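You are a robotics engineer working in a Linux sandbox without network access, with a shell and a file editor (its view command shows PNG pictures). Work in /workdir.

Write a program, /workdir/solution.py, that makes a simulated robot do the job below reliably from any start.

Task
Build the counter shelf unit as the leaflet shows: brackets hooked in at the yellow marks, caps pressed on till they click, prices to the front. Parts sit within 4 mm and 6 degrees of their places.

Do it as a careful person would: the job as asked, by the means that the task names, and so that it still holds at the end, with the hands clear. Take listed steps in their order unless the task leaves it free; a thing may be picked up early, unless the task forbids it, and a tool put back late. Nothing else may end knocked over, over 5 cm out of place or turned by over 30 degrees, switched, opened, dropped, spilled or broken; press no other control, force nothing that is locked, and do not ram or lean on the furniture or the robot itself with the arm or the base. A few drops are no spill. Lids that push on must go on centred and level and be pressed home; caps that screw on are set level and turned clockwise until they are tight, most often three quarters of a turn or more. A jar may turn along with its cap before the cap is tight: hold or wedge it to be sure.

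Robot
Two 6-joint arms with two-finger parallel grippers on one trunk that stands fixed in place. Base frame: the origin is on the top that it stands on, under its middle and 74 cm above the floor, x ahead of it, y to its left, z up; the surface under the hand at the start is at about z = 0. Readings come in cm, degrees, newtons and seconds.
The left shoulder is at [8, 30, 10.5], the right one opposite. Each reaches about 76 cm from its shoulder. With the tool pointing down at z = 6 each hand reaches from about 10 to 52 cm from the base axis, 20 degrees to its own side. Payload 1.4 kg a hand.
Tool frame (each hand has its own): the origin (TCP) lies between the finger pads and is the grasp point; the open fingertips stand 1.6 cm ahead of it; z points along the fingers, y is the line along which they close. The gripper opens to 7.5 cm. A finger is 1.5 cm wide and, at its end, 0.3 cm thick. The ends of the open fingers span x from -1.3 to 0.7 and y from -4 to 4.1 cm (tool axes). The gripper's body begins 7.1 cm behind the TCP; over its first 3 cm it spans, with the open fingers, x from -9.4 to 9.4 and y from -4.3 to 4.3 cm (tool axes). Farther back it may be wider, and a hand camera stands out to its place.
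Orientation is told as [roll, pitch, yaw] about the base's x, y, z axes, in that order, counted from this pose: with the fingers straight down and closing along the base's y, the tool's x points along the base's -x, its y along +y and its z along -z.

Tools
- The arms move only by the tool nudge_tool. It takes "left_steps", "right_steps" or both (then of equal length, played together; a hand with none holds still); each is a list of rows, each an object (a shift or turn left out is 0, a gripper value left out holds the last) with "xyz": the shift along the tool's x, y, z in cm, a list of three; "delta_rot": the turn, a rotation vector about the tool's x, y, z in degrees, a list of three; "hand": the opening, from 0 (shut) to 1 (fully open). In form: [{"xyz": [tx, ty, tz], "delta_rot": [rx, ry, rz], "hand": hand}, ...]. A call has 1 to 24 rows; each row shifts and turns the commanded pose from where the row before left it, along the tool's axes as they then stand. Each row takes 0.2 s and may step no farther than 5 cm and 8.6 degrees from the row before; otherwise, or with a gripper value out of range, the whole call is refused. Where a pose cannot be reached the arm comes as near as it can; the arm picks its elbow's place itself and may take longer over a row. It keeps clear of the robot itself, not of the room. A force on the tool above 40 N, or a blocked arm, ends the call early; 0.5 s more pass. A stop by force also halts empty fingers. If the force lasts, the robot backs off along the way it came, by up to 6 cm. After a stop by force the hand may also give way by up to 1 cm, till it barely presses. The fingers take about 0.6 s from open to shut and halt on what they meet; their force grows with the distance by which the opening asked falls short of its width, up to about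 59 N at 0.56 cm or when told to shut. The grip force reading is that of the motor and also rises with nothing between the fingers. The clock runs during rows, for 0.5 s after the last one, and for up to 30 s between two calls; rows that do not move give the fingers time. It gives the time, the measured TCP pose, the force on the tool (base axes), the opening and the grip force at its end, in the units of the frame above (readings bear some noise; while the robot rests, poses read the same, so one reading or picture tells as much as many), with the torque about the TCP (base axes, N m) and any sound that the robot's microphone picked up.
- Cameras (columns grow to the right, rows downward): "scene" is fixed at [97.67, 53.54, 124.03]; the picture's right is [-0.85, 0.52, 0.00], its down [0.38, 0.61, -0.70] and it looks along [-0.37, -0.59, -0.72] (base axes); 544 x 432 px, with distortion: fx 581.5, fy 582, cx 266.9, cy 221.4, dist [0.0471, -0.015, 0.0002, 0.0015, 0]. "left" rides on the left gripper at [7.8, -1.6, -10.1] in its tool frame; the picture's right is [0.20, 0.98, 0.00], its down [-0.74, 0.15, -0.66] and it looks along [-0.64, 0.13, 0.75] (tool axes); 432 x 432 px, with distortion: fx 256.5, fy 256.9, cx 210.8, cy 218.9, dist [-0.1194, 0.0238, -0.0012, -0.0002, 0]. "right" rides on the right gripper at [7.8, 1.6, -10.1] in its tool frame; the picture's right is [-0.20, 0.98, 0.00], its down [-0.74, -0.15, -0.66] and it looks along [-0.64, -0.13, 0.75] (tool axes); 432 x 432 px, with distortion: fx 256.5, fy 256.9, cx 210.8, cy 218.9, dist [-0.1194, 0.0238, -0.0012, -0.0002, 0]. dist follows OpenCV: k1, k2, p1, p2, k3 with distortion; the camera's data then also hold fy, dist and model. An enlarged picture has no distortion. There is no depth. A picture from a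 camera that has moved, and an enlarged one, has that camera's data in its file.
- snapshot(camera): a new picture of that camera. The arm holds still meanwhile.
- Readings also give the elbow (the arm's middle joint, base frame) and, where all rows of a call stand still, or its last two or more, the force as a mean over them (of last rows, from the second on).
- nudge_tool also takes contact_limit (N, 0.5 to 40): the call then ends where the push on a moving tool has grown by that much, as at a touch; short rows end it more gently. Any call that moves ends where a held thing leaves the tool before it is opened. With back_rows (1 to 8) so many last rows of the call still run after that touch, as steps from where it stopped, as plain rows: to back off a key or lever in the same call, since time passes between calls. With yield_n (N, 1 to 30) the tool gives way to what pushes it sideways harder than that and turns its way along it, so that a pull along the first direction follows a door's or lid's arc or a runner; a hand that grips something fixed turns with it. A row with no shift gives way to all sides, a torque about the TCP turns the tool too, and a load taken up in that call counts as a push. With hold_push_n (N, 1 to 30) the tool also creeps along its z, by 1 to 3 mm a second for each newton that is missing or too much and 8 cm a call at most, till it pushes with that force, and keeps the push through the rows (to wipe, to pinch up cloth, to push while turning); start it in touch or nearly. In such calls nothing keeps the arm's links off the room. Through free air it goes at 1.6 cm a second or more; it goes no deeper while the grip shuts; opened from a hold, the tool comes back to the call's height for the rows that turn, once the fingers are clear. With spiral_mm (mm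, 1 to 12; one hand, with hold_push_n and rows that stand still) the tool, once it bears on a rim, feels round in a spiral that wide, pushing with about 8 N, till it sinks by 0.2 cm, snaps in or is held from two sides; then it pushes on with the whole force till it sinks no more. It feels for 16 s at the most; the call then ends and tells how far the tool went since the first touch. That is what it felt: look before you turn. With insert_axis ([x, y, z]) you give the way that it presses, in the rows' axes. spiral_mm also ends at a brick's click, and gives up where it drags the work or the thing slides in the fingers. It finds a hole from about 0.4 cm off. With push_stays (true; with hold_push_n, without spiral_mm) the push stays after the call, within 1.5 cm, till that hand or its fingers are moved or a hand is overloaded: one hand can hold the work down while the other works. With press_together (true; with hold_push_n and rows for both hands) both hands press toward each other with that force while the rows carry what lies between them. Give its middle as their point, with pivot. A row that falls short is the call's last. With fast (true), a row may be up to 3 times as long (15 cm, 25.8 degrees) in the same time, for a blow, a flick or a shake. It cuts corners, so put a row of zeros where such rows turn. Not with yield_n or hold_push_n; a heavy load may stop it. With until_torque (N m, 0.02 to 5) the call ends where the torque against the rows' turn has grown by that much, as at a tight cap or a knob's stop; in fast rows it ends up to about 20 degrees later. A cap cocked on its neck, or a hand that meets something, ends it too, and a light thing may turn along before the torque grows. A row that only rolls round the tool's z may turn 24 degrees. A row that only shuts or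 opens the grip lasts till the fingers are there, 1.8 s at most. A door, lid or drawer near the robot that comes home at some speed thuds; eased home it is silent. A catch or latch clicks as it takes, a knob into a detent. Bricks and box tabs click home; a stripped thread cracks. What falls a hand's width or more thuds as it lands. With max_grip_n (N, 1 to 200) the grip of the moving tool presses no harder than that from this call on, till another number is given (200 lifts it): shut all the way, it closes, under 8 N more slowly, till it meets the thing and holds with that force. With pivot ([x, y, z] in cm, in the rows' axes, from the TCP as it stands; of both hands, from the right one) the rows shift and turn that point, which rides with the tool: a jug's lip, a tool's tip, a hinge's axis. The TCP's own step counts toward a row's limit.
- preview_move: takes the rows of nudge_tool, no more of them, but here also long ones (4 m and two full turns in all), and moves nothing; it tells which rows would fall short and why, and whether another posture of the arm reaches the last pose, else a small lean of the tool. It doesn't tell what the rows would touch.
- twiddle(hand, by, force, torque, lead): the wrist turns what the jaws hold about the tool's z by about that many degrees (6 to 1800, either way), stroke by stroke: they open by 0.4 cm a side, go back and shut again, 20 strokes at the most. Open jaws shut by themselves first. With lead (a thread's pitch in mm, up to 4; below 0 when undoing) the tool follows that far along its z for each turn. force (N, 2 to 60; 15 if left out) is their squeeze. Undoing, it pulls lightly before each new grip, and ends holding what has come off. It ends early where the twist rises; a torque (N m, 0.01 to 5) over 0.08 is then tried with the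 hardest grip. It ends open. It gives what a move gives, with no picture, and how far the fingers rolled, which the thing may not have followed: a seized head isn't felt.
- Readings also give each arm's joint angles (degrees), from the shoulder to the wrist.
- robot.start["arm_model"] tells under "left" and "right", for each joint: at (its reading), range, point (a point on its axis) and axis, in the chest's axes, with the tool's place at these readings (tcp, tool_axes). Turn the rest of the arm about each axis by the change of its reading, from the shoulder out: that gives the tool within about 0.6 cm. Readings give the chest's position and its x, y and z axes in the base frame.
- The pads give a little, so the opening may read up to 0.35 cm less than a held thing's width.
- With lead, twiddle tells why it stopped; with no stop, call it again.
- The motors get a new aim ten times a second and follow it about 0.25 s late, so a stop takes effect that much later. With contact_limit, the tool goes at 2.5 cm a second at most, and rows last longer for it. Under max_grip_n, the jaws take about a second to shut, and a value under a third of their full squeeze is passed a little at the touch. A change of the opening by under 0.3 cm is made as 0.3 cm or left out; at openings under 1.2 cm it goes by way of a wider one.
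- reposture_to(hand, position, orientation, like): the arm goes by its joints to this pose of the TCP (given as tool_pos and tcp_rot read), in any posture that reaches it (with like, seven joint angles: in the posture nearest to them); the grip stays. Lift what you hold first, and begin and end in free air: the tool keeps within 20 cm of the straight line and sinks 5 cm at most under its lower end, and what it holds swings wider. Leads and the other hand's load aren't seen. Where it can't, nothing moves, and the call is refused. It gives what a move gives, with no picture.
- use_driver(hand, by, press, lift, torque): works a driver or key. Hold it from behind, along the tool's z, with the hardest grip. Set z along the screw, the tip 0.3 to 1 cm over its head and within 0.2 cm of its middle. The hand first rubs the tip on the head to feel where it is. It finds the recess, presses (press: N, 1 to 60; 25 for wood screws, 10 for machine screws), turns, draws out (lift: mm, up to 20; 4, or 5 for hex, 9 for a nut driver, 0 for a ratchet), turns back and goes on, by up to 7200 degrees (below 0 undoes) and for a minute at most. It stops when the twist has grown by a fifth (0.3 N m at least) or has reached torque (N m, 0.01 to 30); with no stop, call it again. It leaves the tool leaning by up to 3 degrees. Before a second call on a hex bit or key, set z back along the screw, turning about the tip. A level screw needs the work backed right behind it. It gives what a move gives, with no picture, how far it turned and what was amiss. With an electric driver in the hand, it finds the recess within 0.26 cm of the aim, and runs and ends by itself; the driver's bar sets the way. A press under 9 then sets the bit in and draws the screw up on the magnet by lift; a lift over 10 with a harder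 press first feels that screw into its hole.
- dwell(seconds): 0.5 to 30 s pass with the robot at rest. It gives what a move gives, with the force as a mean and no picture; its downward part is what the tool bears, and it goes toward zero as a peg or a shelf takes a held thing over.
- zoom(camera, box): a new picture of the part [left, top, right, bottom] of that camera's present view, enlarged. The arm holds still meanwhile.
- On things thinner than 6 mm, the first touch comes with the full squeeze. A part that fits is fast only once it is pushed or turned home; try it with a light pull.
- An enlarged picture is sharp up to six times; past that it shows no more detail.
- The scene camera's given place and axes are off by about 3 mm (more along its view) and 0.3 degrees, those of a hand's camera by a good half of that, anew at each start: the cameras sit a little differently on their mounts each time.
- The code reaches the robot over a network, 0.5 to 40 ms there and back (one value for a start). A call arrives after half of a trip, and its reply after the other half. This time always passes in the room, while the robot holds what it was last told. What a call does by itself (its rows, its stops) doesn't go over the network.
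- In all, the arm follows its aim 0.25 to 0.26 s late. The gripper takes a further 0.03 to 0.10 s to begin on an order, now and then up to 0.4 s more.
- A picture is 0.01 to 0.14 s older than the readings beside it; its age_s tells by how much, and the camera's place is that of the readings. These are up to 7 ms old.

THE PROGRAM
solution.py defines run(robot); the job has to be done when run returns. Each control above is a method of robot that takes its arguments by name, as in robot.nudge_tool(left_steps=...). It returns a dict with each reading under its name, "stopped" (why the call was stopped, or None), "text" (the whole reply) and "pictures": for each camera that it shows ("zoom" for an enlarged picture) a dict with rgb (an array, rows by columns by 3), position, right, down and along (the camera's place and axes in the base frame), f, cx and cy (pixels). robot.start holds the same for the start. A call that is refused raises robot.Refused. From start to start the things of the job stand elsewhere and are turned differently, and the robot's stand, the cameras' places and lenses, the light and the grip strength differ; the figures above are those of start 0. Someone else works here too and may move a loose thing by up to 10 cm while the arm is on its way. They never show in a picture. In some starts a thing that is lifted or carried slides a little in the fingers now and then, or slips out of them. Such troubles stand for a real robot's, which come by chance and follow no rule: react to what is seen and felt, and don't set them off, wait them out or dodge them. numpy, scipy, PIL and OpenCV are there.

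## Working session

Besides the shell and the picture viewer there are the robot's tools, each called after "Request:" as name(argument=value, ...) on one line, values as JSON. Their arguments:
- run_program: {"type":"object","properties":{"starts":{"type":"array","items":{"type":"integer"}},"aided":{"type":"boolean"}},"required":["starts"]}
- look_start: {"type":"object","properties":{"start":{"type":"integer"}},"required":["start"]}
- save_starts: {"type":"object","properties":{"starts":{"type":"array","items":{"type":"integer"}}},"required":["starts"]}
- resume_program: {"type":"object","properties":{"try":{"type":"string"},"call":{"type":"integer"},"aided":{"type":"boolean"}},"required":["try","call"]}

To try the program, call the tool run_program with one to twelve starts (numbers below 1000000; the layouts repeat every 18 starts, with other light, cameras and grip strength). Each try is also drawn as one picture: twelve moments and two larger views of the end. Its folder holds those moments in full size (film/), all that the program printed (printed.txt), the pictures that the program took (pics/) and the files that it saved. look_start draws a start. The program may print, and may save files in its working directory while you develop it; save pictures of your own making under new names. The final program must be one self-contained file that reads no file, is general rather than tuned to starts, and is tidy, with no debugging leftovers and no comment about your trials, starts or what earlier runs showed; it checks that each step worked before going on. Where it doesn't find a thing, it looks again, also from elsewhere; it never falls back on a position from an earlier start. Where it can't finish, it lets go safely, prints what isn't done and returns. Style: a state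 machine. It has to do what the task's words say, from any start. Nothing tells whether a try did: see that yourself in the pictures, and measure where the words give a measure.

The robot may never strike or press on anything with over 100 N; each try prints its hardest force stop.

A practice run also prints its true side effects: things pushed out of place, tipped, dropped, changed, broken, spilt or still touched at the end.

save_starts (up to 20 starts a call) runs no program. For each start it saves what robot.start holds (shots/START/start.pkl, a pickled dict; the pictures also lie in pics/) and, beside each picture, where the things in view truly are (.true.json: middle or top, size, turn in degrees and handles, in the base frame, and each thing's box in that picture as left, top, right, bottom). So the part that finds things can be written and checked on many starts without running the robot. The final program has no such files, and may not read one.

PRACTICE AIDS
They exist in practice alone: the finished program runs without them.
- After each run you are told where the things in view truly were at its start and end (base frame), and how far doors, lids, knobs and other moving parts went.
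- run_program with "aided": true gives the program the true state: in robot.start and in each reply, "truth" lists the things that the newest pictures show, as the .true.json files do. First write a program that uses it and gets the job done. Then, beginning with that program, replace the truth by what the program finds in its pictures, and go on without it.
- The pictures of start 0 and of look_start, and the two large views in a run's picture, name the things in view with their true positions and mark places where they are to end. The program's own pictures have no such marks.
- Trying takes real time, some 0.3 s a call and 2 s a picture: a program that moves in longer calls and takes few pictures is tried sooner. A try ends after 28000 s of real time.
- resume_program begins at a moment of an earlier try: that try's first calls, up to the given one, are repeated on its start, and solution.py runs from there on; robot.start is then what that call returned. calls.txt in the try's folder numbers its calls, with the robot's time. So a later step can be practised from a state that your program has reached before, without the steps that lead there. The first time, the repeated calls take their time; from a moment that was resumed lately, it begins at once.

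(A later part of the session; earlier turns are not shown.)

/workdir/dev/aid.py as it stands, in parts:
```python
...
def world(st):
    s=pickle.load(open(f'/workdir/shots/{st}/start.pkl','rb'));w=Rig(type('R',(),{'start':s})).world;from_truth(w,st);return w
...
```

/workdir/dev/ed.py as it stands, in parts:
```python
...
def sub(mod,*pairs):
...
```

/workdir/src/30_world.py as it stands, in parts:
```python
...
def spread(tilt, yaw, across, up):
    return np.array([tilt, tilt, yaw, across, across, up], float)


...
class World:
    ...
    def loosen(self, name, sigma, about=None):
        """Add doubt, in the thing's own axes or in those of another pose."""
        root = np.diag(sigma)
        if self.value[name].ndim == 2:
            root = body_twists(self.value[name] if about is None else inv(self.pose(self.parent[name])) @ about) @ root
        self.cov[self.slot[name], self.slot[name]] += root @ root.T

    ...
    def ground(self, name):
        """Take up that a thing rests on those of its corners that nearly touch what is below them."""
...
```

Request:
run_program(starts=[171,161,157], aided=true)

```text
start 171: the program ran to its end; ended at 261 s after 152 calls; force stops 0; side effects: su shelf0 is still touched; picture: runs/070_start171/film.png
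truly, at the start (base frame, cm): shelf unit base middle [27.8, -21.5, 2.6], turned 90.0 degrees; slotted upright middle [38.5, 13.2, 13.9], turned 90.0 degrees; slotted upright middle [28.5, 13.2, 13.9], turned 90.0 degrees; back panel middle [36.5, -3.9, 3.9], turned 180.0 degrees; back panel middle [36.5, -0.6, 3.9], turned 180.0 degrees; back panel middle [36.5, 2.7, 3.9], turned 180.0 degrees; shelf bracket middle [45.9, -33.2, 3.5], turned 90.0 degrees; shelf bracket middle [45.9, -29.0, 3.5], turned 90.0 degrees; small shelf middle [36.5, -56.7, 2.3], turned 180.0 degrees; price rail middle [36.5, 6.0, 1.7], turned -180.0 degrees; shelf bracket middle [45.9, -24.8, 3.5], turned 90.0 degrees; shelf bracket middle [45.9, -20.6, 3.5], turned 90.0 degrees; small shelf middle [36.5, -44.3, 2.3], turned -180.0 degrees; price rail middle [36.5, 9.2, 1.7], turned -180.0 degrees; post cap middle [41.4, -15.5, 1.3], turned -101.0 degrees; post cap middle [43.9, -10.5, 1.3], turned 90.0 degrees
truly, at the end (base frame, cm): shelf unit base middle [27.8, -21.5, 2.6], turned 90.0 degrees; slotted upright middle [38.5, 13.2, 13.9], turned 90.0 degrees; slotted upright middle [28.5, 13.2, 13.9], turned 90.0 degrees; back panel middle [36.5, -3.9, 3.9], turned 180.0 degrees; back panel middle [36.5, -0.6, 3.9], turned 180.0 degrees; back panel middle [36.5, 2.7, 3.9], turned 180.0 degrees; shelf bracket middle [45.9, -33.2, 3.5], turned 90.0 degrees; shelf bracket middle [45.9, -29.0, 3.5], turned 90.0 degrees; small shelf middle [31.1, -22.8, 14.3], turned 21.0 degrees; price rail middle [36.5, 6.0, 1.7], turned -180.0 degrees; shelf bracket middle [45.9, -24.8, 3.5], turned 90.0 degrees; shelf bracket middle [45.9, -20.6, 3.5], turned 90.0 degrees; small shelf middle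 [36.5, -44.3, 2.3], turned 180.0 degrees; price rail middle [36.5, 9.2, 1.7], turned -180.0 degrees; post cap middle [41.4, -15.5, 1.3], turned -101.0 degrees; post cap middle [43.9, -10.5, 1.3], turned 90.0 degrees

start 161: the program ran to its end; ended at 254 s after 155 calls; force stops 0; side effects: su shelf0 is still touched; picture: runs/070_start161/film.png
truly, at the start (base frame, cm): shelf unit base middle [27.8, -36.5, 2.6], turned 90.0 degrees; slotted upright middle [40.0, -2.3, 13.9], turned 90.0 degrees; slotted upright middle [30.0, -2.3, 13.9], turned 90.0 degrees; back panel middle [38.0, -19.4, 3.9], turned 180.0 degrees; back panel middle [38.0, -16.1, 3.9], turned 180.0 degrees; back panel middle [38.0, -12.8, 3.9], turned 180.0 degrees; shelf bracket middle [45.9, -48.2, 3.5], turned 90.0 degrees; shelf bracket middle [45.9, -44.0, 3.5], turned 90.0 degrees; small shelf middle [36.5, -71.7, 2.3], turned 180.0 degrees; price rail middle [38.0, -9.5, 1.7], turned 180.0 degrees; shelf bracket middle [45.9, -39.8, 3.5], turned 90.0 degrees; shelf bracket middle [45.9, -35.6, 3.5], turned 90.0 degrees; small shelf middle [36.5, -59.3, 2.3], turned -180.0 degrees; price rail middle [38.0, -6.3, 1.7], turned 180.0 degrees; post cap middle [39.9, -30.6, 1.3], turned -20.0 degrees; post cap middle [45.0, -26.2, 1.3], turned -68.0 degrees
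truly, at the end (base frame, cm): shelf unit base middle [27.8, -36.5, 2.6], turned 90.0 degrees; slotted upright middle [40.0, -2.3, 13.9], turned 90.0 degrees; slotted upright middle [30.0, -2.3, 13.9], turned 90.0 degrees; back panel middle [38.0, -19.4, 3.9], turned 180.0 degrees; back panel middle [38.0, -16.1, 3.9], turned 180.0 degrees; back panel middle [38.0, -12.8, 3.9], turned 180.0 degrees; shelf bracket middle [45.9, -48.2, 3.5], turned 90.0 degrees; shelf bracket middle [45.9, -44.0, 3.5], turned 90.0 degrees; small shelf middle [38.6, -16.6, 25.6], turned 17.0 degrees; price rail middle [38.0, -9.5, 1.7], turned 180.0 degrees; shelf bracket middle [45.9, -39.8, 3.5], turned 90.0 degrees; shelf bracket middle [45.9, -35.6, 3.5], turned 90.0 degrees; small shelf middle [36.5, -59.3, 2.3], turned 180.0 degrees; price rail middle [38.0, -6.3, 1.7], turned 180.0 degrees; post cap middle [39.9, -30.6, 1.3], turned -20.0 degrees; post cap middle [45.0, -26.2, 1.3], turned -68.0 degrees

start 157: the program ran to its end; ended at 256 s after 162 calls; force stops 0; side effects: su shelf0 is still touched; picture: runs/070_start157/film.png
truly, at the start (base frame, cm): shelf unit base middle [27.8, -36.5, 2.6], turned 90.0 degrees; slotted upright middle [38.3, -2.2, 13.9], turned 90.0 degrees; slotted upright middle [28.3, -2.2, 13.9], turned 90.0 degrees; back panel middle [36.4, -19.3, 3.9], turned -180.0 degrees; back panel middle [36.4, -16.0, 3.9], turned -180.0 degrees; back panel middle [36.4, -12.7, 3.9], turned -180.0 degrees; shelf bracket middle [45.9, -48.2, 3.5], turned 90.0 degrees; shelf bracket middle [45.9, -44.0, 3.5], turned 90.0 degrees; small shelf middle [36.5, -71.7, 2.3], turned 180.0 degrees; price rail middle [36.3, -9.4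, 1.7], turned -180.0 degrees; shelf bracket middle [45.9, -39.8, 3.5], turned 90.0 degrees; shelf bracket middle [45.9, -35.6, 3.5], turned 90.0 degrees; small shelf middle [36.5, -59.3, 2.3], turned -180.0 degrees; price rail middle [36.3, -6.2, 1.7], turned -180.0 degrees; post cap middle [48.3, -30.8, 1.3], turned 168.0 degrees; post cap middle [43.9, -25.5, 1.3], turned 90.0 degrees
truly, at the end (base frame, cm): shelf unit base middle [27.8, -36.5, 2.6], turned 90.0 degrees; slotted upright middle [38.3, -2.2, 13.9], turned 90.0 degrees; slotted upright middle [28.3, -2.2, 13.9], turned 90.0 degrees; back panel middle [36.4, -19.3, 3.9], turned -180.0 degrees; back panel middle [36.4, -16.0, 3.9], turned -180.0 degrees; back panel middle [36.4, -12.7, 3.9], turned -180.0 degrees; shelf bracket middle [45.9, -48.2, 3.5], turned 90.0 degrees; shelf bracket middle [45.9, -44.0, 3.5], turned 90.0 degrees; small shelf middle [34.7, -18.8, 19.1], turned 15.0 degrees; price rail middle [36.3, -9.4, 1.7], turned -180.0 degrees; shelf bracket middle [45.9, -39.8, 3.5], turned 90.0 degrees; shelf bracket middle [45.9, -35.6, 3.5], turned 90.0 degrees; small shelf middle [36.5, -59.3, 2.3], turned 180.0 degrees; price rail middle [36.3, -6.2, 1.7], turned -180.0 degrees; post cap middle [48.3, -30.8, 1.3], turned 168.0 degrees; post cap middle [43.9, -25.5, 1.3], turned 90.0 degrees
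```

```bash
cd /workdir; for d in runs/070*; do sed -n '/^END/,$p' $d/log.txt | grep -v " gl \|reach" | tr -d '[](),' | sed 's/array//g' | tr -s ' ' | tr '\n' ';'; echo; done
```

```text
END 'upright 1' 'upright 2' 'panel 1' 'panel 2' 'panel 3' 'cap 1' 'cap 2' 'bracket 1' 'bracket 2' 'shelf 1' 'rail 1' 'bracket 3' 'bracket 4' 'shelf 2' 'rail 2' ; grip 89 right 0.27 55.1;hold -0.9 0. -0.2 0. -0. 0.3;meeting 0 0.75 22. 0. 37. -0.7 0.5 0.5; grip 106 left 1.05 55.2;hold -0.2 -0.4 -0.1 -0.1 -0. -0.1;meeting 0 0.36 32. -24. 22. -0.6 0.2 0.8; grip 123 right 0.27 54.8;hold 0.3 0. -0.2 -0. -0. -0. ;meeting 0 0.74 29. -16. 20. -0.5 0.5 0.7; grip 143 left 1.05 54.8;hold -0.4 0.7 -0. -0.1 -0. 0.1;meeting 0 0.33 34. -19. 20. -0.8 0. 0.7; grip 160 right 0.27 54.6;
END 'upright 1' 'upright 2' 'panel 1' 'panel 2' 'panel 3' 'cap 1' 'cap 2' 'bracket 1' 'bracket 2' 'shelf 1' 'rail 1' 'bracket 3' 'bracket 4' 'shelf 2' 'rail 2' ; grip 84 right 0.27 50.1;hold -1.1 -0.4 0.4 0.1 -0. 0. ;meeting 0 0.75 21. -1. 26. -0.5 0.4 0.8; grip 99 left 1.05 50.4;hold -0.2 -0. -0. -0.1 0. 0. ;meeting 0 0.32 24. -5. 30. -0.1 0.4 0.9; grip 117 right 0.27 49.4;hold 0.3 -0.2 -0.1 0.2 0. 0.1;meeting 0 0.74 24. 2. 33. -0.4 0.1 0.9; grip 136 left 1.05 49.5;hold -0.1 0.2 0.2 0.1 -0. 0. ;meeting 0 0.32 39. -16. 27. -0.6 0.1 0.8; grip 153 right 0.27 49.8;
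END 'upright 1' 'upright 2' 'panel 1' 'panel 2' 'panel 3' 'cap 1' 'cap 2' 'bracket 1' 'bracket 2' 'shelf 1' 'rail 1' 'bracket 3' 'bracket 4' 'shelf 2' 'rail 2' ; grip 76 right 0.27 56.3;hold -0. -0.5 0.3 -0.1 -0. -0. ;meeting 6 0.78 47. -15. 23. 0.2 1. -0.1; grip 94 left 1.08 57.7;hold -0. 0.2 0.1 0. -0. -0. ;meeting 0 0.35 36. -11. 15. -0.2 0.5 0.9; grip 113 right 0.27 57.0;hold -0.1 0.1 0. -0.1 -0. 0.1;meeting 0 0.74 29. -20. 14. -0.4 0.2 0.9; grip 133 left 1.05 56.5;hold 0.1 -0.1 -0.2 0.1 0. -0.1;meeting 0 0.32 31. -23. 15. -0.4 0.2 0.9; grip 150 right 0.27 56.7;
```

```bash
cd /workdir; cat > /tmp/e.py <<'E'
import sys;sys.path.insert(0,'/workdir/dev')
from ed import sub
sub('78',('            merit, trial = max(trials','    def find_part'),'''        merit, trial = max(trials, key=lambda item: item[0])
        if merit < 1.78:
            return False
        vars(world).update(vars(trial))
        world.ground(name)
        world.loosen(name, spread(2, 1, 0.1, 0.1))
        return True

''')
sub('85',"for k in np.argsort(costs[0])[:12]:","for k in np.argsort(costs[0] + RNG.uniform(0, 0.06, len(grasps)))[:20]:",
"        except Trouble as trouble:\n            print","        except (Trouble, ValueError) as trouble:  # a ValueError tells of a search that came up empty\n            print")
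E
python /tmp/e.py; ./build; cp -r src src_v7; cat src/75_site.py; sed -n 1,95p src/10_arm.py
```

```text
2153 solution.py


# ---------------------------------------------------------------- where to build

SITE = at(22)  # midway between the arms


def ground_gap(poses, shape, T):
    """The gap on the table between the base, in each of these poses, and a shape in the pose T."""
    own, other = box(*zip(SHAPES['base'].low[:2], SHAPES['base'].high[:2]), (0,)), carry(T, shape.bounds)
    gaps = []
    for frame in (poses, np.broadcast_to(flat(T), poses.shape)):
        a, b = (inv(frame) @ P @ np.c_[points, np.ones(len(points))].T for P, points in ((poses, own), (np.eye(4), other)))
        gaps.append(np.maximum(a.min(-1) - b.max(-1), b.min(-1) - a.max(-1))[..., :2].max(-1))
    return np.max(gaps, 0)


def cheapest_cells(tolls, start, goal):
    """The cheapest chain of neighbouring cells through a grid of tolls, or None."""
    steps = box(*[(-1, 0, 1)] * 3).astype(int)
    costs = np.full(tolls.shape, 1e9)
    costs[goal] = 0
    for _ in range(sum(tolls.shape)):
        costs = np.minimum(costs, tolls + grey_erosion(costs, structure=-norm(steps).reshape(3, 3, 3)))
    costs, cells = np.pad(costs, 1, constant_values=1e9), [np.array(start)]
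    while tuple(cells[-1]) != goal:
        ahead = costs[tuple((cells[-1] + steps + 1).T)] + norm(steps)
        if ahead.min() > 1e8:
            return None
        cells.append(cells[-1] + steps[ahead.argmin()])
    return cells


def way_to_site(world):
    """How far the rack must give, and the poses by which the base then slides to its site."""
    start, rack = world.pose('base'), world.pose('rack')
    yaws = np.linspace(yaw_of(start), 0, int(abs(yaw_of(start)) / 3) + 2)
    xs, ys = np.arange(19.5, max(start[0, 3] + 5, 25), 0.5), np.linspace(1.2 * start[1, 3], 0, int(abs(start[1, 3]) * 1.6) + 2)
    poses = np.array([[at(x, y) for y in ys] for x in xs]) @ turn(2, yaws)[:, None, None]
    fixed = {name: ground_gap(poses, shape_of(name), world.pose(name)) for name in world.things()
             if not {name, world.parent[name]} & {'base', 'rack', 'wall'}}
    goal = (len(yaws) - 1, np.abs(xs - SITE[0, 3]).argmin(), len(ys) - 1)
    for (margin, berth), shift in itertools.product(((1.0, 3.3), (0.2, 1)), range(15)):  # the hand needs a berth round the shoulder
        gaps = np.min([ground_gap(poses, SHAPES['rack'], rack @ at(shift))] + [gap - berth * ('mount' in name) for name, gap in fixed.items()], 0)
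        needed = np.minimum(margin, np.minimum(norm(poses[..., :2, 3] - start[:2, 3]) - 2, norm(poses[..., :2, 3] - poses[goal][:2, 3])) / 8)
        cells = cheapest_cells(np.where(gaps > needed, 6 / gaps.clip(0.1, 3), 1e9),
                               (0, np.abs(xs - start[0, 3]).argmin(), np.abs(ys - start[1, 3]).argmin()), goal)
        if cells:
            return shift, [poses[tuple(cell)] for cell in cells[:0:-3][::-1]]
    raise Trouble('there is no room to slide the base')


# ---------------------------------------------------------------- the arms

SIDE = {'right': -1, 'left': 1}
OTHER = {'right': 'left', 'left': 'right'}
AXES = (2, 1, 1, 1, 0, 2)
LINKS = (at(), at(2), at(z=26.4), at(-6, 0, 24.5), at(z=7.4), at())
TCP = at(4.4, 0, 16.63)
LOW = np.array([-148, -88, 22, -88, -88, -118.0])
HIGH = np.array([148, 118, 175, 88, 88, 118.0])
MASSES = ((1, 1.3, (0, 0, 13)), (2, 0.95, (-5, 0, 12)), (3, 0.46, (-5, 0, 6)), (4, 0.37, (0, 0, 0)), (5, 0.7, (0, 0, 7)))
HAND_CAMERA = {hand: axes_pose((7.77, -1.61 * s, -10.1), (0.2029 * s, 0.9792, 0), (-0.7385, 0.153 * s, -0.6567),
                               (-0.643, 0.1332 * s, 0.7542)) for hand, s in SIDE.items()}


class Arm:
    """An arm's chain of links, from the pose of its foot and the angles at which its joints read zero."""

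    def __init__(self, foot, zeros=0.0):
        self.foot, self.zeros = foot, zeros

    def links(self, q):
        """Poses of the six links and of the tool, for one posture or an array of them."""
        poses, T, angles = [], self.foot, q + self.zeros
        for i in range(6):
            T = T @ LINKS[i] @ turn(AXES[i], angles[..., i])
            poses.append(T)
        return poses + [T @ TCP]

    def tool(self, q):
        return self.links(q)[6]

    def posture(self, T):
        """Joint angles for tool poses. What is too far away gets an elbow angle beyond its limit."""
        T = inv(self.foot) @ T @ inv(TCP)
        swing = np.arctan2(T[..., 1, 3], T[..., 0, 3])
        R = turn(2, -np.degrees(swing)) @ T
        pitch = (np.arctan2(R[..., 0, 2], R[..., 2, 2]) + np.pi / 4) % (2 * np.pi) - np.pi / 4
        out, up = R[..., 0, 3] - 2 - 7.4 * np.sin(pitch), R[..., 2, 3] - 7.4 * np.cos(pitch)
        upper, fore = 26.4, np.hypot(6, 24.5)
        bend = np.arccos(np.clip((out ** 2 + up ** 2 - upper ** 2 - fore ** 2) / (2 * upper * fore), -1, 1))
        shoulder = np.arctan2(out, up) - np.arctan2(fore * np.sin(bend), upper + fore * np.cos(bend))
        elbow = bend + np.arctan2(6, 24.5)
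        wrist = pitch - shoulder - elbow, np.arcsin(np.clip(-R[..., 1, 2], -1, 1)), np.arctan2(R[..., 1, 0], R[..., 1, 1])
        return np.degrees(np.stack([swing, shoulder, elbow, *wrist], -1)) - self.zeros

    def off_stops(self, q):
        """The posture with the wrist kept off its stops, and the first three joints keeping the tool in its place."""
        inside = q.clip(LOW + 1, HIGH - 1)
        places = self.tool(inside + np.eye(4, 6, -1))[:, :3, 3]
        slopes = places[1:] - places[0]
        inside[:3] += slopes @ np.linalg.solve(slopes.T @ slopes + 0.003 * np.eye(3), self.tool(q)[:3, 3] - places[0])
        return inside


RECKONED = {hand: Arm(at(6, 30 * side, 10.5)) for hand, side in SIDE.items()}  # the arms as the robot takes them to be


def joint_margin(q):
    """Degrees left to the nearest joint limit; a wrist close to the first joint's axis or a straight elbow leaves fewer."""
    a, b, c = np.moveaxis(np.radians(np.cumsum(q[..., 1:4], -1)), -1, 0)
    out = 2 + 26.4 * np.sin(a) + 24.5 * np.sin(b) - 6 * np.cos(b) + 7.4 * np.sin(c)
    return np.minimum.reduce([np.minimum(q - LOW, HIGH - q).min(-1), 3 * (out - 2.5), (q[..., 2] - LOW[2]) / 3])


def joint_twists(poses):
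    """How the tool moves for a degree of each joint: turn (radians) and shift about the origin, 6 x 6."""
    axes = np.array([poses[i][:3, AXES[i]] for i in range(6)])
    points = np.array([poses[i][:3, 3] for i in range(6)])
    return np.radians(np.c_[axes, np.cross(points, axes)].T)


def weight_torques(poses):
    """Torque of the arm's own weight about each joint, N m."""
    torques = np.zeros(6)
    for link, mass, centre in MASSES:
        x = carry(poses[link], centre)
        for i in range(link + 1):
            lever, axis = x - poses[i][:3, 3], poses[i][:3, AXES[i]]
            torques[i] += 0.0981 * mass * (lever[0] * axis[1] - lever[1] * axis[0])
    return torques


def beads(a, b, radius, count):
    return np.c_[np.linspace(a, b, count), np.full(count, radius)]


FINGER = np.r_[[(0.3, 0.15, 1.3, 0.35), (-0.25, 0.15, 1.3, 0.35), (0.3, 0.3, 0.5, 0.42), (-0.75, 0.3, 0.5, 0.42)],
               beads((0.2, 0.45, -0.5), (-1.4, 0.45, -0.5), 0.55, 3), beads((0, 0.7, -1.8), (-2.2, 0.7, -1.8), 0.75, 3),
               beads((-0.2, 1.1, -3.6), (-3.7, 1.1, -3.6), 1.05, 3), beads((-0.4, 1.5, -5.6), (-8.4, 1.5, -6.3), 1.25, 5)]


def arm_balls(hand, opening):
    """Balls (centre, radius) that fill each link, and the gripper at this opening; the fingers' come last."""
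```

Request:
run_program(starts=[1008,1009,1011,1013,1015,1016,1017,1018,1021,1022,1024,1025])

```text
start 1008: the program ran to its end; ended at 1748 s after 1181 calls; force stops 0; side effects: none; picture: runs/071_start1008/film.png
truly, at the start (base frame, cm): shelf unit base middle [32.8, -36.5, 2.6], turned 90.0 degrees; slotted upright middle [43.5, -1.8, 13.9], turned 90.0 degrees; slotted upright middle [33.5, -1.8, 13.9], turned 90.0 degrees; back panel middle [41.5, -18.9, 3.9], turned 180.0 degrees; back panel middle [41.5, -15.6, 3.9], turned 180.0 degrees; back panel middle [41.5, -12.3, 3.9], turned 180.0 degrees; shelf bracket middle [50.9, -48.2, 3.5], turned 90.0 degrees; shelf bracket middle [50.9, -44.0, 3.5], turned 90.0 degrees; small shelf middle [41.5, -71.7, 2.3], turned 180.0 degrees; price rail middle [41.5, -9.0, 1.7], turned -180.0 degrees; shelf bracket middle [50.9, -39.8, 3.5], turned 90.0 degrees; shelf bracket middle [50.9, -35.6, 3.5], turned 90.0 degrees; small shelf middle [41.5, -59.3, 2.3], turned -180.0 degrees; price rail middle [41.5, -5.8, 1.7], turned -180.0 degrees; post cap middle [52.5, -31.6, 1.3], turned 1.0 degrees; post cap middle [47.6, -26.4, 1.3], turned -16.0 degrees
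truly, at the end (base frame, cm): shelf unit base middle [18.9, -1.3, 2.6], turned 88.0 degrees; slotted upright middle [12.6, -12.2, 14.1], turned 88.0 degrees; slotted upright middle [13.1, 9.8, 14.1], turned 88.0 degrees; back panel middle [12.2, -1.1, 22.6], turned -91.0 degrees; back panel middle [12.1, -1.1, 15.6], turned -92.0 degrees; back panel middle [12.0, -1.1, 8.6], turned -92.0 degrees; shelf bracket middle [19.6, 9.6, 20.5], turned 88.0 degrees; shelf bracket middle [19.0, -12.4, 20.5], turned 88.0 degrees; small shelf middle [19.7, -1.4, 23.6], turned 88.0 degrees; price rail middle [24.5, -1.6, 12.9], turned 88.0 degrees; shelf bracket middle [19.4, 9.6, 8.5], turned 88.0 degrees; shelf bracket middle [18.9, -12.3, 8.5], turned 89.0 degrees; small shelf middle [19.5, -1.4, 11.6], turned 88.0 degrees; price rail middle [24.7, -1.5, 24.9], turned 89.0 degrees; post cap middle [12.7, -12.2, 27.4], turned 115.0 degrees; post cap middle [13.3, 9.8, 27.4], turned 146.0 degrees
move_base: the left arm stopped: out of reach
pick: the left fingers do not get to the rail 2
Not done: the panel 1 is no longer seen on its seat; the panel 2 is no longer seen on its seat

start 1009: the program ran to its end; ended at 1868 s after 1242 calls; force stops 0; side effects: none; picture: runs/071_start1009/film.png
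truly, at the start (base frame, cm): shelf unit base middle [25.8, -36.4, 2.6], turned -1.0 degrees; slotted upright middle [43.5, -2.3, 13.9], turned 91.0 degrees; slotted upright middle [33.5, -2.4, 13.9], turned 91.0 degrees; back panel middle [41.7, -19.4, 3.9], turned -179.0 degrees; back panel middle [41.7, -16.1, 3.9], turned -179.0 degrees; back panel middle [41.6, -12.8, 3.9], turned -179.0 degrees; shelf bracket middle [50.0, -48.5, 3.5], turned 88.0 degrees; shelf bracket middle [50.1, -44.3, 3.5], turned 88.0 degrees; small shelf middle [41.5, -71.7, 2.3], turned 180.0 degrees; price rail middle [41.6, -9.5, 1.7], turned -179.0 degrees; shelf bracket middle [50.3, -40.1, 3.5], turned 88.0 degrees; shelf bracket middle [50.4, -35.9, 3.5], turned 88.0 degrees; small shelf middle [41.5, -59.3, 2.3], turned -180.0 degrees; price rail middle [41.6, -6.3, 1.7], turned -179.0 degrees; post cap middle [52.6, -30.4, 1.3], turned 88.0 degrees; post cap middle [48.8, -25.7, 1.3], turned 88.0 degrees
truly, at the end (base frame, cm): shelf unit base middle [18.8, -0.4, 2.6], turned 88.0 degrees; slotted upright middle [13.1, 10.7, 14.1], turned 88.0 degrees; slotted upright middle [12.4, -11.3, 14.1], turned 88.0 degrees; back panel middle [12.0, -0.2, 22.6], turned -92.0 degrees; back panel middle [11.9, -0.2, 15.6], turned -92.0 degrees; back panel middle [11.9, -0.3, 8.6], turned -92.0 degrees; shelf bracket middle [19.5, 10.5, 20.5], turned 88.0 degrees; shelf bracket middle [18.8, -11.4, 20.5], turned 88.0 degrees; small shelf middle [19.5, -0.4, 23.6], turned 88.0 degrees; price rail middle [24.4, -0.8, 12.9], turned 88.0 degrees; shelf bracket middle [19.3, 10.5, 8.5], turned 88.0 degrees; shelf bracket middle [18.7, -11.5, 8.5], turned 88.0 degrees; small shelf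 middle [19.4, -0.6, 11.6], turned 88.0 degrees; price rail middle [24.5, -0.6, 24.9], turned 88.0 degrees; post cap middle [12.5, -11.3, 27.4], turned -94.0 degrees; post cap middle [13.2, 10.7, 27.4], turned -94.0 degrees
pick: something holds the right arm back
The shelf unit is built.

start 1011: the program ran to its end; ended at 1823 s after 1199 calls; force stops 0; side effects: none; picture: runs/071_start1011/film.png
truly, at the start (base frame, cm): shelf unit base middle [22.8, -41.5, 2.6], turned 90.0 degrees; slotted upright middle [33.5, -6.8, 13.9], turned 90.0 degrees; slotted upright middle [23.5, -6.8, 13.9], turned 90.0 degrees; back panel middle [31.5, -23.9, 3.9], turned 180.0 degrees; back panel middle [31.5, -20.6, 3.9], turned 180.0 degrees; back panel middle [31.5, -17.3, 3.9], turned 180.0 degrees; shelf bracket middle [40.9, -53.2, 3.5], turned 90.0 degrees; shelf bracket middle [40.9, -49.0, 3.5], turned 90.0 degrees; small shelf middle [31.5, -76.7, 2.3], turned 180.0 degrees; price rail middle [31.5, -14.0, 1.7], turned -180.0 degrees; shelf bracket middle [40.9, -44.8, 3.5], turned 90.0 degrees; shelf bracket middle [40.9, -40.6, 3.5], turned 90.0 degrees; small shelf middle [31.5, -64.3, 2.3], turned -180.0 degrees; price rail middle [31.5, -10.8, 1.7], turned -180.0 degrees; post cap middle [34.8, -35.4, 1.3], turned -147.0 degrees; post cap middle [40.7, -29.4, 1.3], turned 137.0 degrees
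truly, at the end (base frame, cm): shelf unit base middle [13.8, -0.7, 2.6], turned 88.0 degrees; slotted upright middle [8.0, 10.5, 14.1], turned 88.0 degrees; slotted upright middle [7.4, -11.5, 14.1], turned 88.0 degrees; back panel middle [7.1, -0.5, 22.6], turned -92.0 degrees; back panel middle [6.9, -0.5, 15.6], turned -92.0 degrees; back panel middle [6.9, -0.4, 8.6], turned -92.0 degrees; shelf bracket middle [14.3, 10.3, 8.5], turned 88.0 degrees; shelf bracket middle [13.7, -11.7, 8.5], turned 88.0 degrees; small shelf middle [14.4, -0.7, 11.6], turned 88.0 degrees; price rail middle [19.4, -0.8, 12.9], turned 88.0 degrees; shelf bracket middle [14.5, 10.2, 20.5], turned 88.0 degrees; shelf bracket middle [13.8, -11.7, 20.5], turned 88.0 degrees; small shelf middle [14.5, -0.8, 23.6], turned 88.0 degrees; price rail middle [19.5, -1.0, 24.9], turned 88.0 degrees; post cap middle [7.5, -11.5, 27.4], turned -13.0 degrees; post cap middle [8.2, 10.5, 27.4], turned -66.0 degrees
move_base: the left arm stopped: out of reach
back_up: the right arm stopped: out of reach
The shelf unit is built.

start 1013: the program ran to its end; ended at 2237 s after 1320 calls; force stops 0; side effects: none; picture: runs/071_start1013/film.png
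truly, at the start (base frame, cm): shelf unit base middle [22.8, -41.5, 2.6], turned 90.0 degrees; slotted upright middle [32.9, -6.6, 13.9], turned 90.0 degrees; slotted upright middle [22.9, -6.5, 13.9], turned 90.0 degrees; back panel middle [30.8, -23.6, 3.9], turned 180.0 degrees; back panel middle [30.8, -20.3, 3.9], turned 180.0 degrees; back panel middle [30.8, -17.0, 3.9], turned 180.0 degrees; shelf bracket middle [41.2, -52.7, 3.5], turned 87.0 degrees; shelf bracket middle [41.4, -48.6, 3.5], turned 87.0 degrees; small shelf middle [31.5, -76.7, 2.3], turned 180.0 degrees; price rail middle [30.8, -13.7, 1.7], turned 180.0 degrees; shelf bracket middle [41.6, -44.4, 3.5], turned 87.0 degrees; shelf bracket middle [41.9, -40.2, 3.5], turned 87.0 degrees; small shelf middle [31.5, -64.3, 2.3], turned -180.0 degrees; price rail middle [30.8, -10.5, 1.7], turned 180.0 degrees; post cap middle [44.8, -35.7, 1.3], turned -141.0 degrees; post cap middle [40.4, -30.0, 1.3], turned 87.0 degrees
truly, at the end (base frame, cm): shelf unit base middle [13.8, 0.0, 2.6], turned 89.0 degrees; slotted upright middle [7.9, 11.1, 14.1], turned 89.0 degrees; slotted upright middle [7.5, -10.9, 14.1], turned 89.0 degrees; back panel middle [7.0, 0.1, 22.6], turned -91.0 degrees; back panel middle [6.9, 0.2, 15.6], turned -91.0 degrees; back panel middle [6.8, 0.1, 8.6], turned -91.0 degrees; shelf bracket middle [14.3, 10.9, 20.5], turned 89.0 degrees; shelf bracket middle [14.2, 11.0, 8.5], turned 89.0 degrees; small shelf middle [14.3, 0.0, 11.6], turned 89.0 degrees; price rail middle [38.2, -20.0, 2.5], turned -171.0 degrees; shelf bracket middle [13.9, -11.1, 20.5], turned 89.0 degrees; shelf bracket middle [13.8, -11.0, 8.5], turned 89.0 degrees; small shelf middle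 [14.4, -0.2, 23.6], turned 89.0 degrees; price rail middle [19.3, -0.2, 12.9], turned 89.0 degrees; post cap middle [7.6, -10.9, 27.4], turned 12.0 degrees; post cap middle [8.1, 11.1, 27.4], turned -129.0 degrees
move_base: the left arm stopped: out of reach
offer: the panel 2 has shifted in the hand
offer: the left arm stopped: stopped in row 6 (left hand): the held thing left the tool; the commanded pose is now the measured one
pick: something holds the left arm back
pick: no hand can take the rail 2
pick: no hand can take the rail 2
pick: no hand can take the rail 2
pick: no hand can take the rail 2
pick: no hand can take the rail 2
pick: no hand can take the rail 2
pick: no hand can take the rail 2
pick: no hand can take the rail 2
pick: no hand can take the rail 2
Not done: the rail 2 is not fitted

start 1015: the program ran to its end; ended at 1678 s after 1167 calls; force stops 0; side effects: none; picture: runs/071_start1015/film.png
truly, at the start (base frame, cm): shelf unit base middle [27.8, -31.5, 2.6], turned 90.0 degrees; slotted upright middle [36.1, 3.4, 13.9], turned 92.0 degrees; slotted upright middle [26.1, 3.1, 13.9], turned 92.0 degrees; back panel middle [34.5, -13.8, 3.9], turned -178.0 degrees; back panel middle [34.5, -10.5, 3.9], turned -178.0 degrees; back panel middle [34.4, -7.2, 3.9], turned -178.0 degrees; shelf bracket middle [45.0, -43.2, 3.5], turned 87.0 degrees; shelf bracket middle [45.2, -39.0, 3.5], turned 87.0 degrees; small shelf middle [36.5, -66.7, 2.3], turned 180.0 degrees; shelf bracket middle [45.4, -34.8, 3.5], turned 87.0 degrees; shelf bracket middle [45.6, -30.6, 3.5], turned 87.0 degrees; small shelf middle [36.5, -54.3, 2.3], turned -180.0 degrees; price rail middle [34.2, -0.7, 1.7], turned -178.0 degrees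; post cap middle [47.8, -25.1, 1.3], turned 87.0 degrees; post cap middle [44.0, -20.4, 1.3], turned 87.0 degrees; bracket holder middle [45.5, -31.5, 2.5], turned 87.0 degrees
truly, at the end (base frame, cm): shelf unit base middle [14.9, -0.3, 2.6], turned 88.0 degrees; slotted upright middle [8.4, -11.1, 14.1], turned 88.0 degrees; slotted upright middle [9.3, 10.9, 14.1], turned 88.0 degrees; back panel middle [8.2, 0.0, 22.6], turned -92.0 degrees; back panel middle [8.1, 0.0, 15.6], turned -92.0 degrees; back panel middle [8.0, 0.0, 8.6], turned -92.0 degrees; shelf bracket middle [15.7, 10.6, 20.5], turned 88.0 degrees; shelf bracket middle [14.7, -11.3, 8.5], turned 88.0 degrees; small shelf middle [15.6, -0.4, 23.6], turned 87.0 degrees; price rail middle [20.4, -0.6, 12.9], turned 87.0 degrees; shelf bracket middle [14.8, -11.3, 20.5], turned 88.0 degrees; shelf bracket middle [15.6, 10.7, 8.5], turned 88.0 degrees; small shelf middle [15.5, -0.3, 11.6], turned 87.0 degrees; price rail middle [20.6, -0.6, 24.9], turned 87.0 degrees; post cap middle [8.5, -11.1, 27.4], turned -95.0 degrees; post cap middle [9.4, 10.9, 27.4], turned 118.0 degrees
move_base: the left arm stopped: stopped in row 6 (left hand): the arm was blocked; the commanded pose is now the measured one
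The shelf unit is built.

start 1016: the program ran to its end; ended at 1866 s after 1217 calls; force stops 0; side effects: none; picture: runs/071_start1016/film.png
truly, at the start (base frame, cm): shelf unit base middle [22.8, -36.5, 2.6], turned 90.0 degrees; slotted upright middle [31.5, -2.4, 13.9], turned 89.0 degrees; slotted upright middle [21.5, -2.1, 13.9], turned 89.0 degrees; back panel middle [29.1, -19.4, 3.9], turned 179.0 degrees; back panel middle [29.1, -16.1, 3.9], turned 179.0 degrees; back panel middle [29.2, -12.8, 3.9], turned 179.0 degrees; shelf bracket middle [40.9, -48.2, 3.5], turned 90.0 degrees; shelf bracket middle [40.9, -44.0, 3.5], turned 90.0 degrees; small shelf middle [31.3, -71.7, 2.3], turned 180.0 degrees; shelf bracket middle [40.9, -39.8, 3.5], turned 90.0 degrees; shelf bracket middle [40.9, -35.6, 3.5], turned 90.0 degrees; small shelf middle [31.4, -59.3, 2.3], turned 180.0 degrees; price rail middle [29.4, -6.3, 1.7], turned 179.0 degrees; post cap middle [34.4, -31.1, 1.3], turned -73.0 degrees; post cap middle [38.9, -25.5, 1.3], turned 90.0 degrees; yellow t-shirt middle [29.2, 35.6, 3.2], its own corners (two of the hem, then the upper outer ends) [[37.1, 36.0, 0.1], [29.9, 35.2, 0.1], [24.3, 45.4, 0.1], [34.7, 27.9, 0.1]], the middle of its top edge [20.8, 37.9, 0.5], 20% lying open
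truly, at the end (base frame, cm): shelf unit base middle [14.6, -0.5, 2.6], turned 89.0 degrees; slotted upright middle [8.5, -11.4, 14.1], turned 89.0 degrees; slotted upright middle [8.6, 10.6, 14.1], turned 89.0 degrees; back panel middle [7.9, -0.4, 22.6], turned -90.0 degrees; back panel middle [7.8, -0.4, 15.6], turned -90.0 degrees; back panel middle [7.7, -0.4, 8.6], turned -91.0 degrees; shelf bracket middle [14.9, -11.5, 20.5], turned 89.0 degrees; shelf bracket middle [15.1, 10.5, 20.5], turned 89.0 degrees; small shelf middle [15.2, -0.5, 11.6], turned 89.0 degrees; price rail middle [20.2, -0.7, 12.9], turned 89.0 degrees; shelf bracket middle [15.0, 10.5, 8.5], turned 90.0 degrees; shelf bracket middle [14.8, -11.5, 8.5], turned 89.0 degrees; small shelf middle [15.3, -0.5, 23.6], turned 89.0 degrees; price rail middle [20.3, -0.6, 24.9], turned 89.0 degrees; post cap middle [8.6, -11.4, 27.4], turned 101.0 degrees; post cap middle [8.8, 10.5, 27.4], turned -133.0 degrees
hand_over: the right arm stopped: stopped in row 6 (left hand): the held thing left the tool; the commanded pose is now the measured one
Not done: the rack is not back in its place

start 1017: the program ran to its end; ended at 1732 s after 1167 calls; force stops 0; side effects: none; picture: runs/071_start1017/film.png
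truly, at the start (base frame, cm): shelf unit base middle [27.8, -21.5, 2.6], turned 90.0 degrees; slotted upright middle [38.5, 13.2, 13.9], turned 90.0 degrees; slotted upright middle [28.5, 13.2, 13.9], turned 90.0 degrees; back panel middle [36.5, -3.9, 3.9], turned 180.0 degrees; back panel middle [36.5, -0.6, 3.9], turned 180.0 degrees; back panel middle [36.5, 2.7, 3.9], turned 180.0 degrees; shelf bracket middle [45.9, -33.2, 3.5], turned 90.0 degrees; shelf bracket middle [45.9, -29.0, 3.5], turned 90.0 degrees; small shelf middle [36.5, -56.7, 2.3], turned 180.0 degrees; price rail middle [36.5, 6.0, 1.7], turned -180.0 degrees; shelf bracket middle [45.9, -24.8, 3.5], turned 90.0 degrees; shelf bracket middle [45.9, -20.6, 3.5], turned 90.0 degrees; small shelf middle [36.5, -44.3, 2.3], turned -180.0 degrees; price rail middle [36.5, 9.2, 1.7], turned -180.0 degrees; post cap middle [41.4, -15.5, 1.3], turned -101.0 degrees; post cap middle [43.9, -10.5, 1.3], turned 90.0 degrees
truly, at the end (base frame, cm): shelf unit base middle [18.0, -0.8, 2.6], turned 88.0 degrees; slotted upright middle [11.5, -11.6, 14.1], turned 88.0 degrees; slotted upright middle [12.3, 10.4, 14.1], turned 88.0 degrees; back panel middle [11.2, -0.7, 22.6], turned 88.0 degrees; back panel middle [11.1, -0.6, 15.6], turned -92.0 degrees; back panel middle [11.0, -0.6, 8.6], turned -92.0 degrees; shelf bracket middle [18.7, 10.2, 20.5], turned 89.0 degrees; shelf bracket middle [17.9, -11.9, 20.5], turned 88.0 degrees; small shelf middle [18.6, -0.7, 23.6], turned 88.0 degrees; price rail middle [23.4, -1.2, 12.9], turned 87.0 degrees; shelf bracket middle [18.6, 10.1, 8.5], turned 88.0 degrees; shelf bracket middle [17.8, -11.9, 8.5], turned 88.0 degrees; small shelf middle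 [18.4, -1.0, 11.6], turned 87.0 degrees; price rail middle [23.6, -1.0, 24.9], turned 88.0 degrees; post cap middle [11.6, -11.6, 27.4], turned -90.0 degrees; post cap middle [12.4, 10.4, 27.4], turned 55.0 degrees
move_base: the left arm stopped: out of reach
The shelf unit is built.

start 1018: the program ran to its end; ended at 1748 s after 1196 calls; force stops 0; side effects: none; picture: runs/071_start1018/film.png
truly, at the start (base frame, cm): shelf unit base middle [27.4, -31.0, 2.6], turned 92.0 degrees; slotted upright middle [38.5, 3.2, 13.9], turned 90.0 degrees; slotted upright middle [28.5, 3.2, 13.9], turned 90.0 degrees; back panel middle [36.5, -13.9, 3.9], turned 180.0 degrees; back panel middle [36.5, -10.6, 3.9], turned 180.0 degrees; back panel middle [36.5, -7.3, 3.9], turned 180.0 degrees; shelf bracket middle [45.9, -43.2, 3.5], turned 90.0 degrees; shelf bracket middle [45.9, -39.0, 3.5], turned 90.0 degrees; small shelf middle [36.5, -66.7, 2.3], turned 180.0 degrees; price rail middle [36.5, -4.0, 1.7], turned -180.0 degrees; shelf bracket middle [45.9, -34.8, 3.5], turned 90.0 degrees; shelf bracket middle [45.9, -30.6, 3.5], turned 90.0 degrees; small shelf middle [36.5, -54.3, 2.3], turned -180.0 degrees; price rail middle [36.5, -0.8, 1.7], turned -180.0 degrees; post cap middle [46.9, -26.2, 1.3], turned 56.0 degrees; post cap middle [43.9, -20.5, 1.3], turned 90.0 degrees
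truly, at the end (base frame, cm): shelf unit base middle [17.5, -1.9, 2.6], turned 89.0 degrees; slotted upright middle [11.3, -12.9, 14.1], turned 89.0 degrees; slotted upright middle [11.6, 9.2, 14.1], turned 89.0 degrees; back panel middle [10.7, -1.8, 22.6], turned -90.0 degrees; back panel middle [10.6, -1.8, 15.6], turned -90.0 degrees; back panel middle [10.6, -1.9, 8.6], turned -91.0 degrees; shelf bracket middle [18.0, 9.1, 20.5], turned 89.0 degrees; shelf bracket middle [17.7, -12.9, 8.5], turned 89.0 degrees; small shelf middle [18.3, -1.9, 23.6], turned 89.0 degrees; price rail middle [23.1, -2.2, 12.9], turned 89.0 degrees; shelf bracket middle [17.8, -12.9, 20.5], turned 89.0 degrees; shelf bracket middle [17.9, 9.0, 8.5], turned 89.0 degrees; small shelf middle [18.0, -2.0, 11.6], turned 89.0 degrees; price rail middle [23.3, -1.9, 24.9], turned 89.0 degrees; post cap middle [11.5, -12.9, 27.4], turned -151.0 degrees; post cap middle [11.7, 9.2, 27.4], turned -157.0 degrees
move_base: the left arm stopped: out of reach
pick: the right arm stopped: stopped in row 7 (right hand): the held thing left the tool; the commanded pose is now the measured one
pick: the right fingers do not get to the cap 2
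offer: the bracket 2 has shifted in the hand
The shelf unit is built.

start 1021: the program ran to its end; ended at 1776 s after 1193 calls; force stops 0; side effects: none; picture: runs/071_start1021/film.png
truly, at the start (base frame, cm): shelf unit base middle [27.8, -36.5, 2.6], turned 90.0 degrees; slotted upright middle [38.3, -2.2, 13.9], turned 90.0 degrees; slotted upright middle [28.3, -2.2, 13.9], turned 90.0 degrees; back panel middle [36.4, -19.3, 3.9], turned -180.0 degrees; back panel middle [36.4, -16.0, 3.9], turned -180.0 degrees; back panel middle [36.4, -12.7, 3.9], turned -180.0 degrees; shelf bracket middle [45.9, -48.2, 3.5], turned 90.0 degrees; shelf bracket middle [45.9, -44.0, 3.5], turned 90.0 degrees; small shelf middle [36.5, -71.7, 2.3], turned 180.0 degrees; price rail middle [36.3, -9.4, 1.7], turned -180.0 degrees; shelf bracket middle [45.9, -39.8, 3.5], turned 90.0 degrees; shelf bracket middle [45.9, -35.6, 3.5], turned 90.0 degrees; small shelf middle [36.5, -59.3, 2.3], turned -180.0 degrees; price rail middle [36.3, -6.2, 1.7], turned -180.0 degrees; post cap middle [48.3, -30.8, 1.3], turned 168.0 degrees; post cap middle [43.9, -25.5, 1.3], turned 90.0 degrees
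truly, at the end (base frame, cm): shelf unit base middle [18.1, -0.6, 2.6], turned 90.0 degrees; slotted upright middle [12.0, -11.6, 14.1], turned 90.0 degrees; slotted upright middle [12.0, 10.4, 14.1], turned 90.0 degrees; back panel middle [11.3, -0.7, 22.6], turned -90.0 degrees; back panel middle [11.2, -0.7, 15.6], turned -90.0 degrees; back panel middle [11.1, -0.7, 8.6], turned -90.0 degrees; shelf bracket middle [18.4, 10.3, 20.5], turned 89.0 degrees; shelf bracket middle [18.4, -11.7, 20.5], turned 89.0 degrees; small shelf middle [18.7, -0.7, 11.6], turned 90.0 degrees; price rail middle [23.7, -0.9, 12.9], turned 90.0 degrees; shelf bracket middle [18.3, 10.3, 8.5], turned 90.0 degrees; shelf bracket middle [18.3, -11.7, 8.5], turned 90.0 degrees; small shelf middle [18.8, -0.8, 23.6], turned 90.0 degrees; price rail middle [23.8, -1.0, 24.9], turned 90.0 degrees; post cap middle [12.2, 10.4, 27.4], turned -9.0 degrees; post cap middle [12.1, -11.6, 27.4], turned 118.0 degrees
hand_over: the left fingers do not get to the shelf 1
hand_over: the left fingers do not get to the shelf 1
The shelf unit is built.

start 1022: the program ran to its end; ended at 1641 s after 1149 calls; force stops 0; side effects: none; picture: runs/071_start1022/film.png
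truly, at the start (base frame, cm): shelf unit base middle [27.8, -21.5, 2.6], turned 90.0 degrees; slotted upright middle [38.5, 13.2, 13.9], turned 90.0 degrees; slotted upright middle [28.5, 13.2, 13.9], turned 90.0 degrees; back panel middle [36.5, -3.9, 3.9], turned 180.0 degrees; back panel middle [36.5, -0.6, 3.9], turned 180.0 degrees; back panel middle [36.5, 2.7, 3.9], turned 180.0 degrees; shelf bracket middle [45.9, -33.2, 3.5], turned 90.0 degrees; shelf bracket middle [45.9, -29.0, 3.5], turned 90.0 degrees; small shelf middle [36.5, -56.7, 2.3], turned 180.0 degrees; price rail middle [36.5, 6.0, 1.7], turned -180.0 degrees; shelf bracket middle [45.9, -24.8, 3.5], turned 90.0 degrees; shelf bracket middle [45.9, -20.6, 3.5], turned 90.0 degrees; small shelf middle [36.5, -44.3, 2.3], turned -180.0 degrees; price rail middle [36.5, 9.2, 1.7], turned -180.0 degrees; post cap middle [47.9, -15.0, 1.3], turned 90.0 degrees; post cap middle [43.5, -12.2, 1.3], turned -95.0 degrees
truly, at the end (base frame, cm): shelf unit base middle [18.3, -0.9, 2.6], turned 91.0 degrees; slotted upright middle [12.4, -11.9, 14.1], turned 91.0 degrees; slotted upright middle [12.1, 10.0, 14.1], turned 91.0 degrees; back panel middle [11.4, -1.0, 8.6], turned 91.0 degrees; back panel middle [11.5, -1.0, 15.6], turned 91.0 degrees; back panel middle [11.6, -1.0, 22.6], turned 91.0 degrees; shelf bracket middle [18.6, 10.0, 20.5], turned 90.0 degrees; shelf bracket middle [18.8, -11.9, 20.5], turned 90.0 degrees; small shelf middle [19.1, -1.0, 23.6], turned 91.0 degrees; price rail middle [24.0, -0.8, 12.9], turned 91.0 degrees; shelf bracket middle [18.4, 10.1, 8.5], turned 91.0 degrees; shelf bracket middle [18.7, -11.9, 8.5], turned 90.0 degrees; small shelf middle [19.0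, -0.9, 11.6], turned 91.0 degrees; price rail middle [24.1, -0.8, 24.9], turned 91.0 degrees; post cap middle [12.3, 10.0, 27.4], turned 17.0 degrees; post cap middle [12.5, -11.9, 27.4], turned 174.0 degrees
hand_over: the left fingers do not get to the bracket 1
The shelf unit is built.

start 1024: the program ran to its end; ended at 1591 s after 1099 calls; force stops 0; side effects: none; picture: runs/071_start1024/film.png
truly, at the start (base frame, cm): shelf unit base middle [26.5, -31.3, 2.6], turned 89.0 degrees; slotted upright middle [38.5, 3.2, 13.9], turned 90.0 degrees; slotted upright middle [28.5, 3.2, 13.9], turned 90.0 degrees; back panel middle [36.5, -13.9, 3.9], turned 180.0 degrees; back panel middle [36.5, -10.6, 3.9], turned 180.0 degrees; back panel middle [36.5, -7.3, 3.9], turned 180.0 degrees; shelf bracket middle [45.2, -43.3, 3.5], turned 91.0 degrees; shelf bracket middle [45.1, -39.1, 3.5], turned 91.0 degrees; small shelf middle [36.5, -66.7, 2.3], turned 180.0 degrees; price rail middle [36.5, -4.0, 1.7], turned -180.0 degrees; shelf bracket middle [45.1, -34.9, 3.5], turned 91.0 degrees; shelf bracket middle [45.0, -30.7, 3.5], turned 91.0 degrees; small shelf middle [36.5, -54.3, 2.3], turned -180.0 degrees; price rail middle [36.5, -0.8, 1.7], turned -180.0 degrees; post cap middle [46.9, -25.1, 1.3], turned 91.0 degrees; post cap middle [42.8, -20.6, 1.3], turned 91.0 degrees
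truly, at the end (base frame, cm): shelf unit base middle [18.3, -0.2, 2.6], turned 89.0 degrees; slotted upright middle [12.0, -11.0, 14.1], turned 89.0 degrees; slotted upright middle [12.5, 11.0, 14.1], turned 89.0 degrees; back panel middle [11.6, 0.0, 22.6], turned -91.0 degrees; back panel middle [11.5, 0.0, 15.6], turned -91.0 degrees; back panel middle [11.4, 0.1, 8.6], turned -91.0 degrees; shelf bracket middle [18.9, 10.8, 20.5], turned 89.0 degrees; shelf bracket middle [18.4, -11.2, 20.5], turned 89.0 degrees; small shelf middle [19.0, -0.2, 23.6], turned 89.0 degrees; price rail middle [23.7, -0.4, 12.9], turned 88.0 degrees; shelf bracket middle [18.8, 10.8, 8.5], turned 88.0 degrees; shelf bracket middle [18.3, -11.2, 8.5], turned 88.0 degrees; small shelf middle [18.8, -0.2, 11.6], turned 88.0 degrees; price rail middle [24.0, -0.2, 24.9], turned 89.0 degrees; post cap middle [12.1, -11.0, 27.4], turned -117.0 degrees; post cap middle [12.7, 11.0, 27.4], turned -105.0 degrees
move_base: the left arm stopped: out of reach
The shelf unit is built.

start 1025: the program ran to its end; ended at 1768 s after 1181 calls; force stops 0; side effects: none; picture: runs/071_start1025/film.png
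truly, at the start (base frame, cm): shelf unit base middle [27.8, -36.5, 2.6], turned 90.0 degrees; slotted upright middle [40.0, -2.3, 13.9], turned 90.0 degrees; slotted upright middle [30.0, -2.3, 13.9], turned 90.0 degrees; back panel middle [38.0, -19.4, 3.9], turned 180.0 degrees; back panel middle [38.0, -16.1, 3.9], turned 180.0 degrees; back panel middle [38.0, -12.8, 3.9], turned 180.0 degrees; shelf bracket middle [45.9, -48.2, 3.5], turned 90.0 degrees; shelf bracket middle [45.9, -44.0, 3.5], turned 90.0 degrees; small shelf middle [36.5, -71.7, 2.3], turned 180.0 degrees; price rail middle [38.0, -9.5, 1.7], turned 180.0 degrees; shelf bracket middle [45.9, -39.8, 3.5], turned 90.0 degrees; shelf bracket middle [45.9, -35.6, 3.5], turned 90.0 degrees; small shelf middle [36.5, -59.3, 2.3], turned -180.0 degrees; price rail middle [38.0, -6.3, 1.7], turned 180.0 degrees; post cap middle [39.9, -30.6, 1.3], turned -20.0 degrees; post cap middle [45.0, -26.2, 1.3], turned -68.0 degrees
truly, at the end (base frame, cm): shelf unit base middle [18.6, -1.4, 2.6], turned 88.0 degrees; slotted upright middle [12.2, -12.2, 14.1], turned 88.0 degrees; slotted upright middle [12.8, 9.8, 14.1], turned 88.0 degrees; back panel middle [11.8, -1.1, 22.6], turned -91.0 degrees; back panel middle [11.7, -1.1, 15.6], turned -92.0 degrees; back panel middle [11.6, -1.1, 8.6], turned -92.0 degrees; shelf bracket middle [19.2, 9.6, 20.5], turned 88.0 degrees; shelf bracket middle [18.6, -12.4, 20.5], turned 88.0 degrees; small shelf middle [19.3, -1.4, 23.6], turned 88.0 degrees; price rail middle [24.2, -1.7, 12.9], turned 88.0 degrees; shelf bracket middle [19.1, 9.6, 8.5], turned 88.0 degrees; shelf bracket middle [18.4, -12.4, 8.5], turned 88.0 degrees; small shelf middle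 [19.2, -1.5, 11.6], turned 88.0 degrees; price rail middle [24.2, -1.7, 24.9], turned 88.0 degrees; post cap middle [12.3, -12.2, 27.4], turned -36.0 degrees; bracket holder middle [45.9, -36.5, 2.5], turned 90.0 degrees
move_base: the left arm stopped: out of reach
enter: the upright 2 does not go in
pick: the cap 1 is not where it was thought to be
The shelf unit is built.
```

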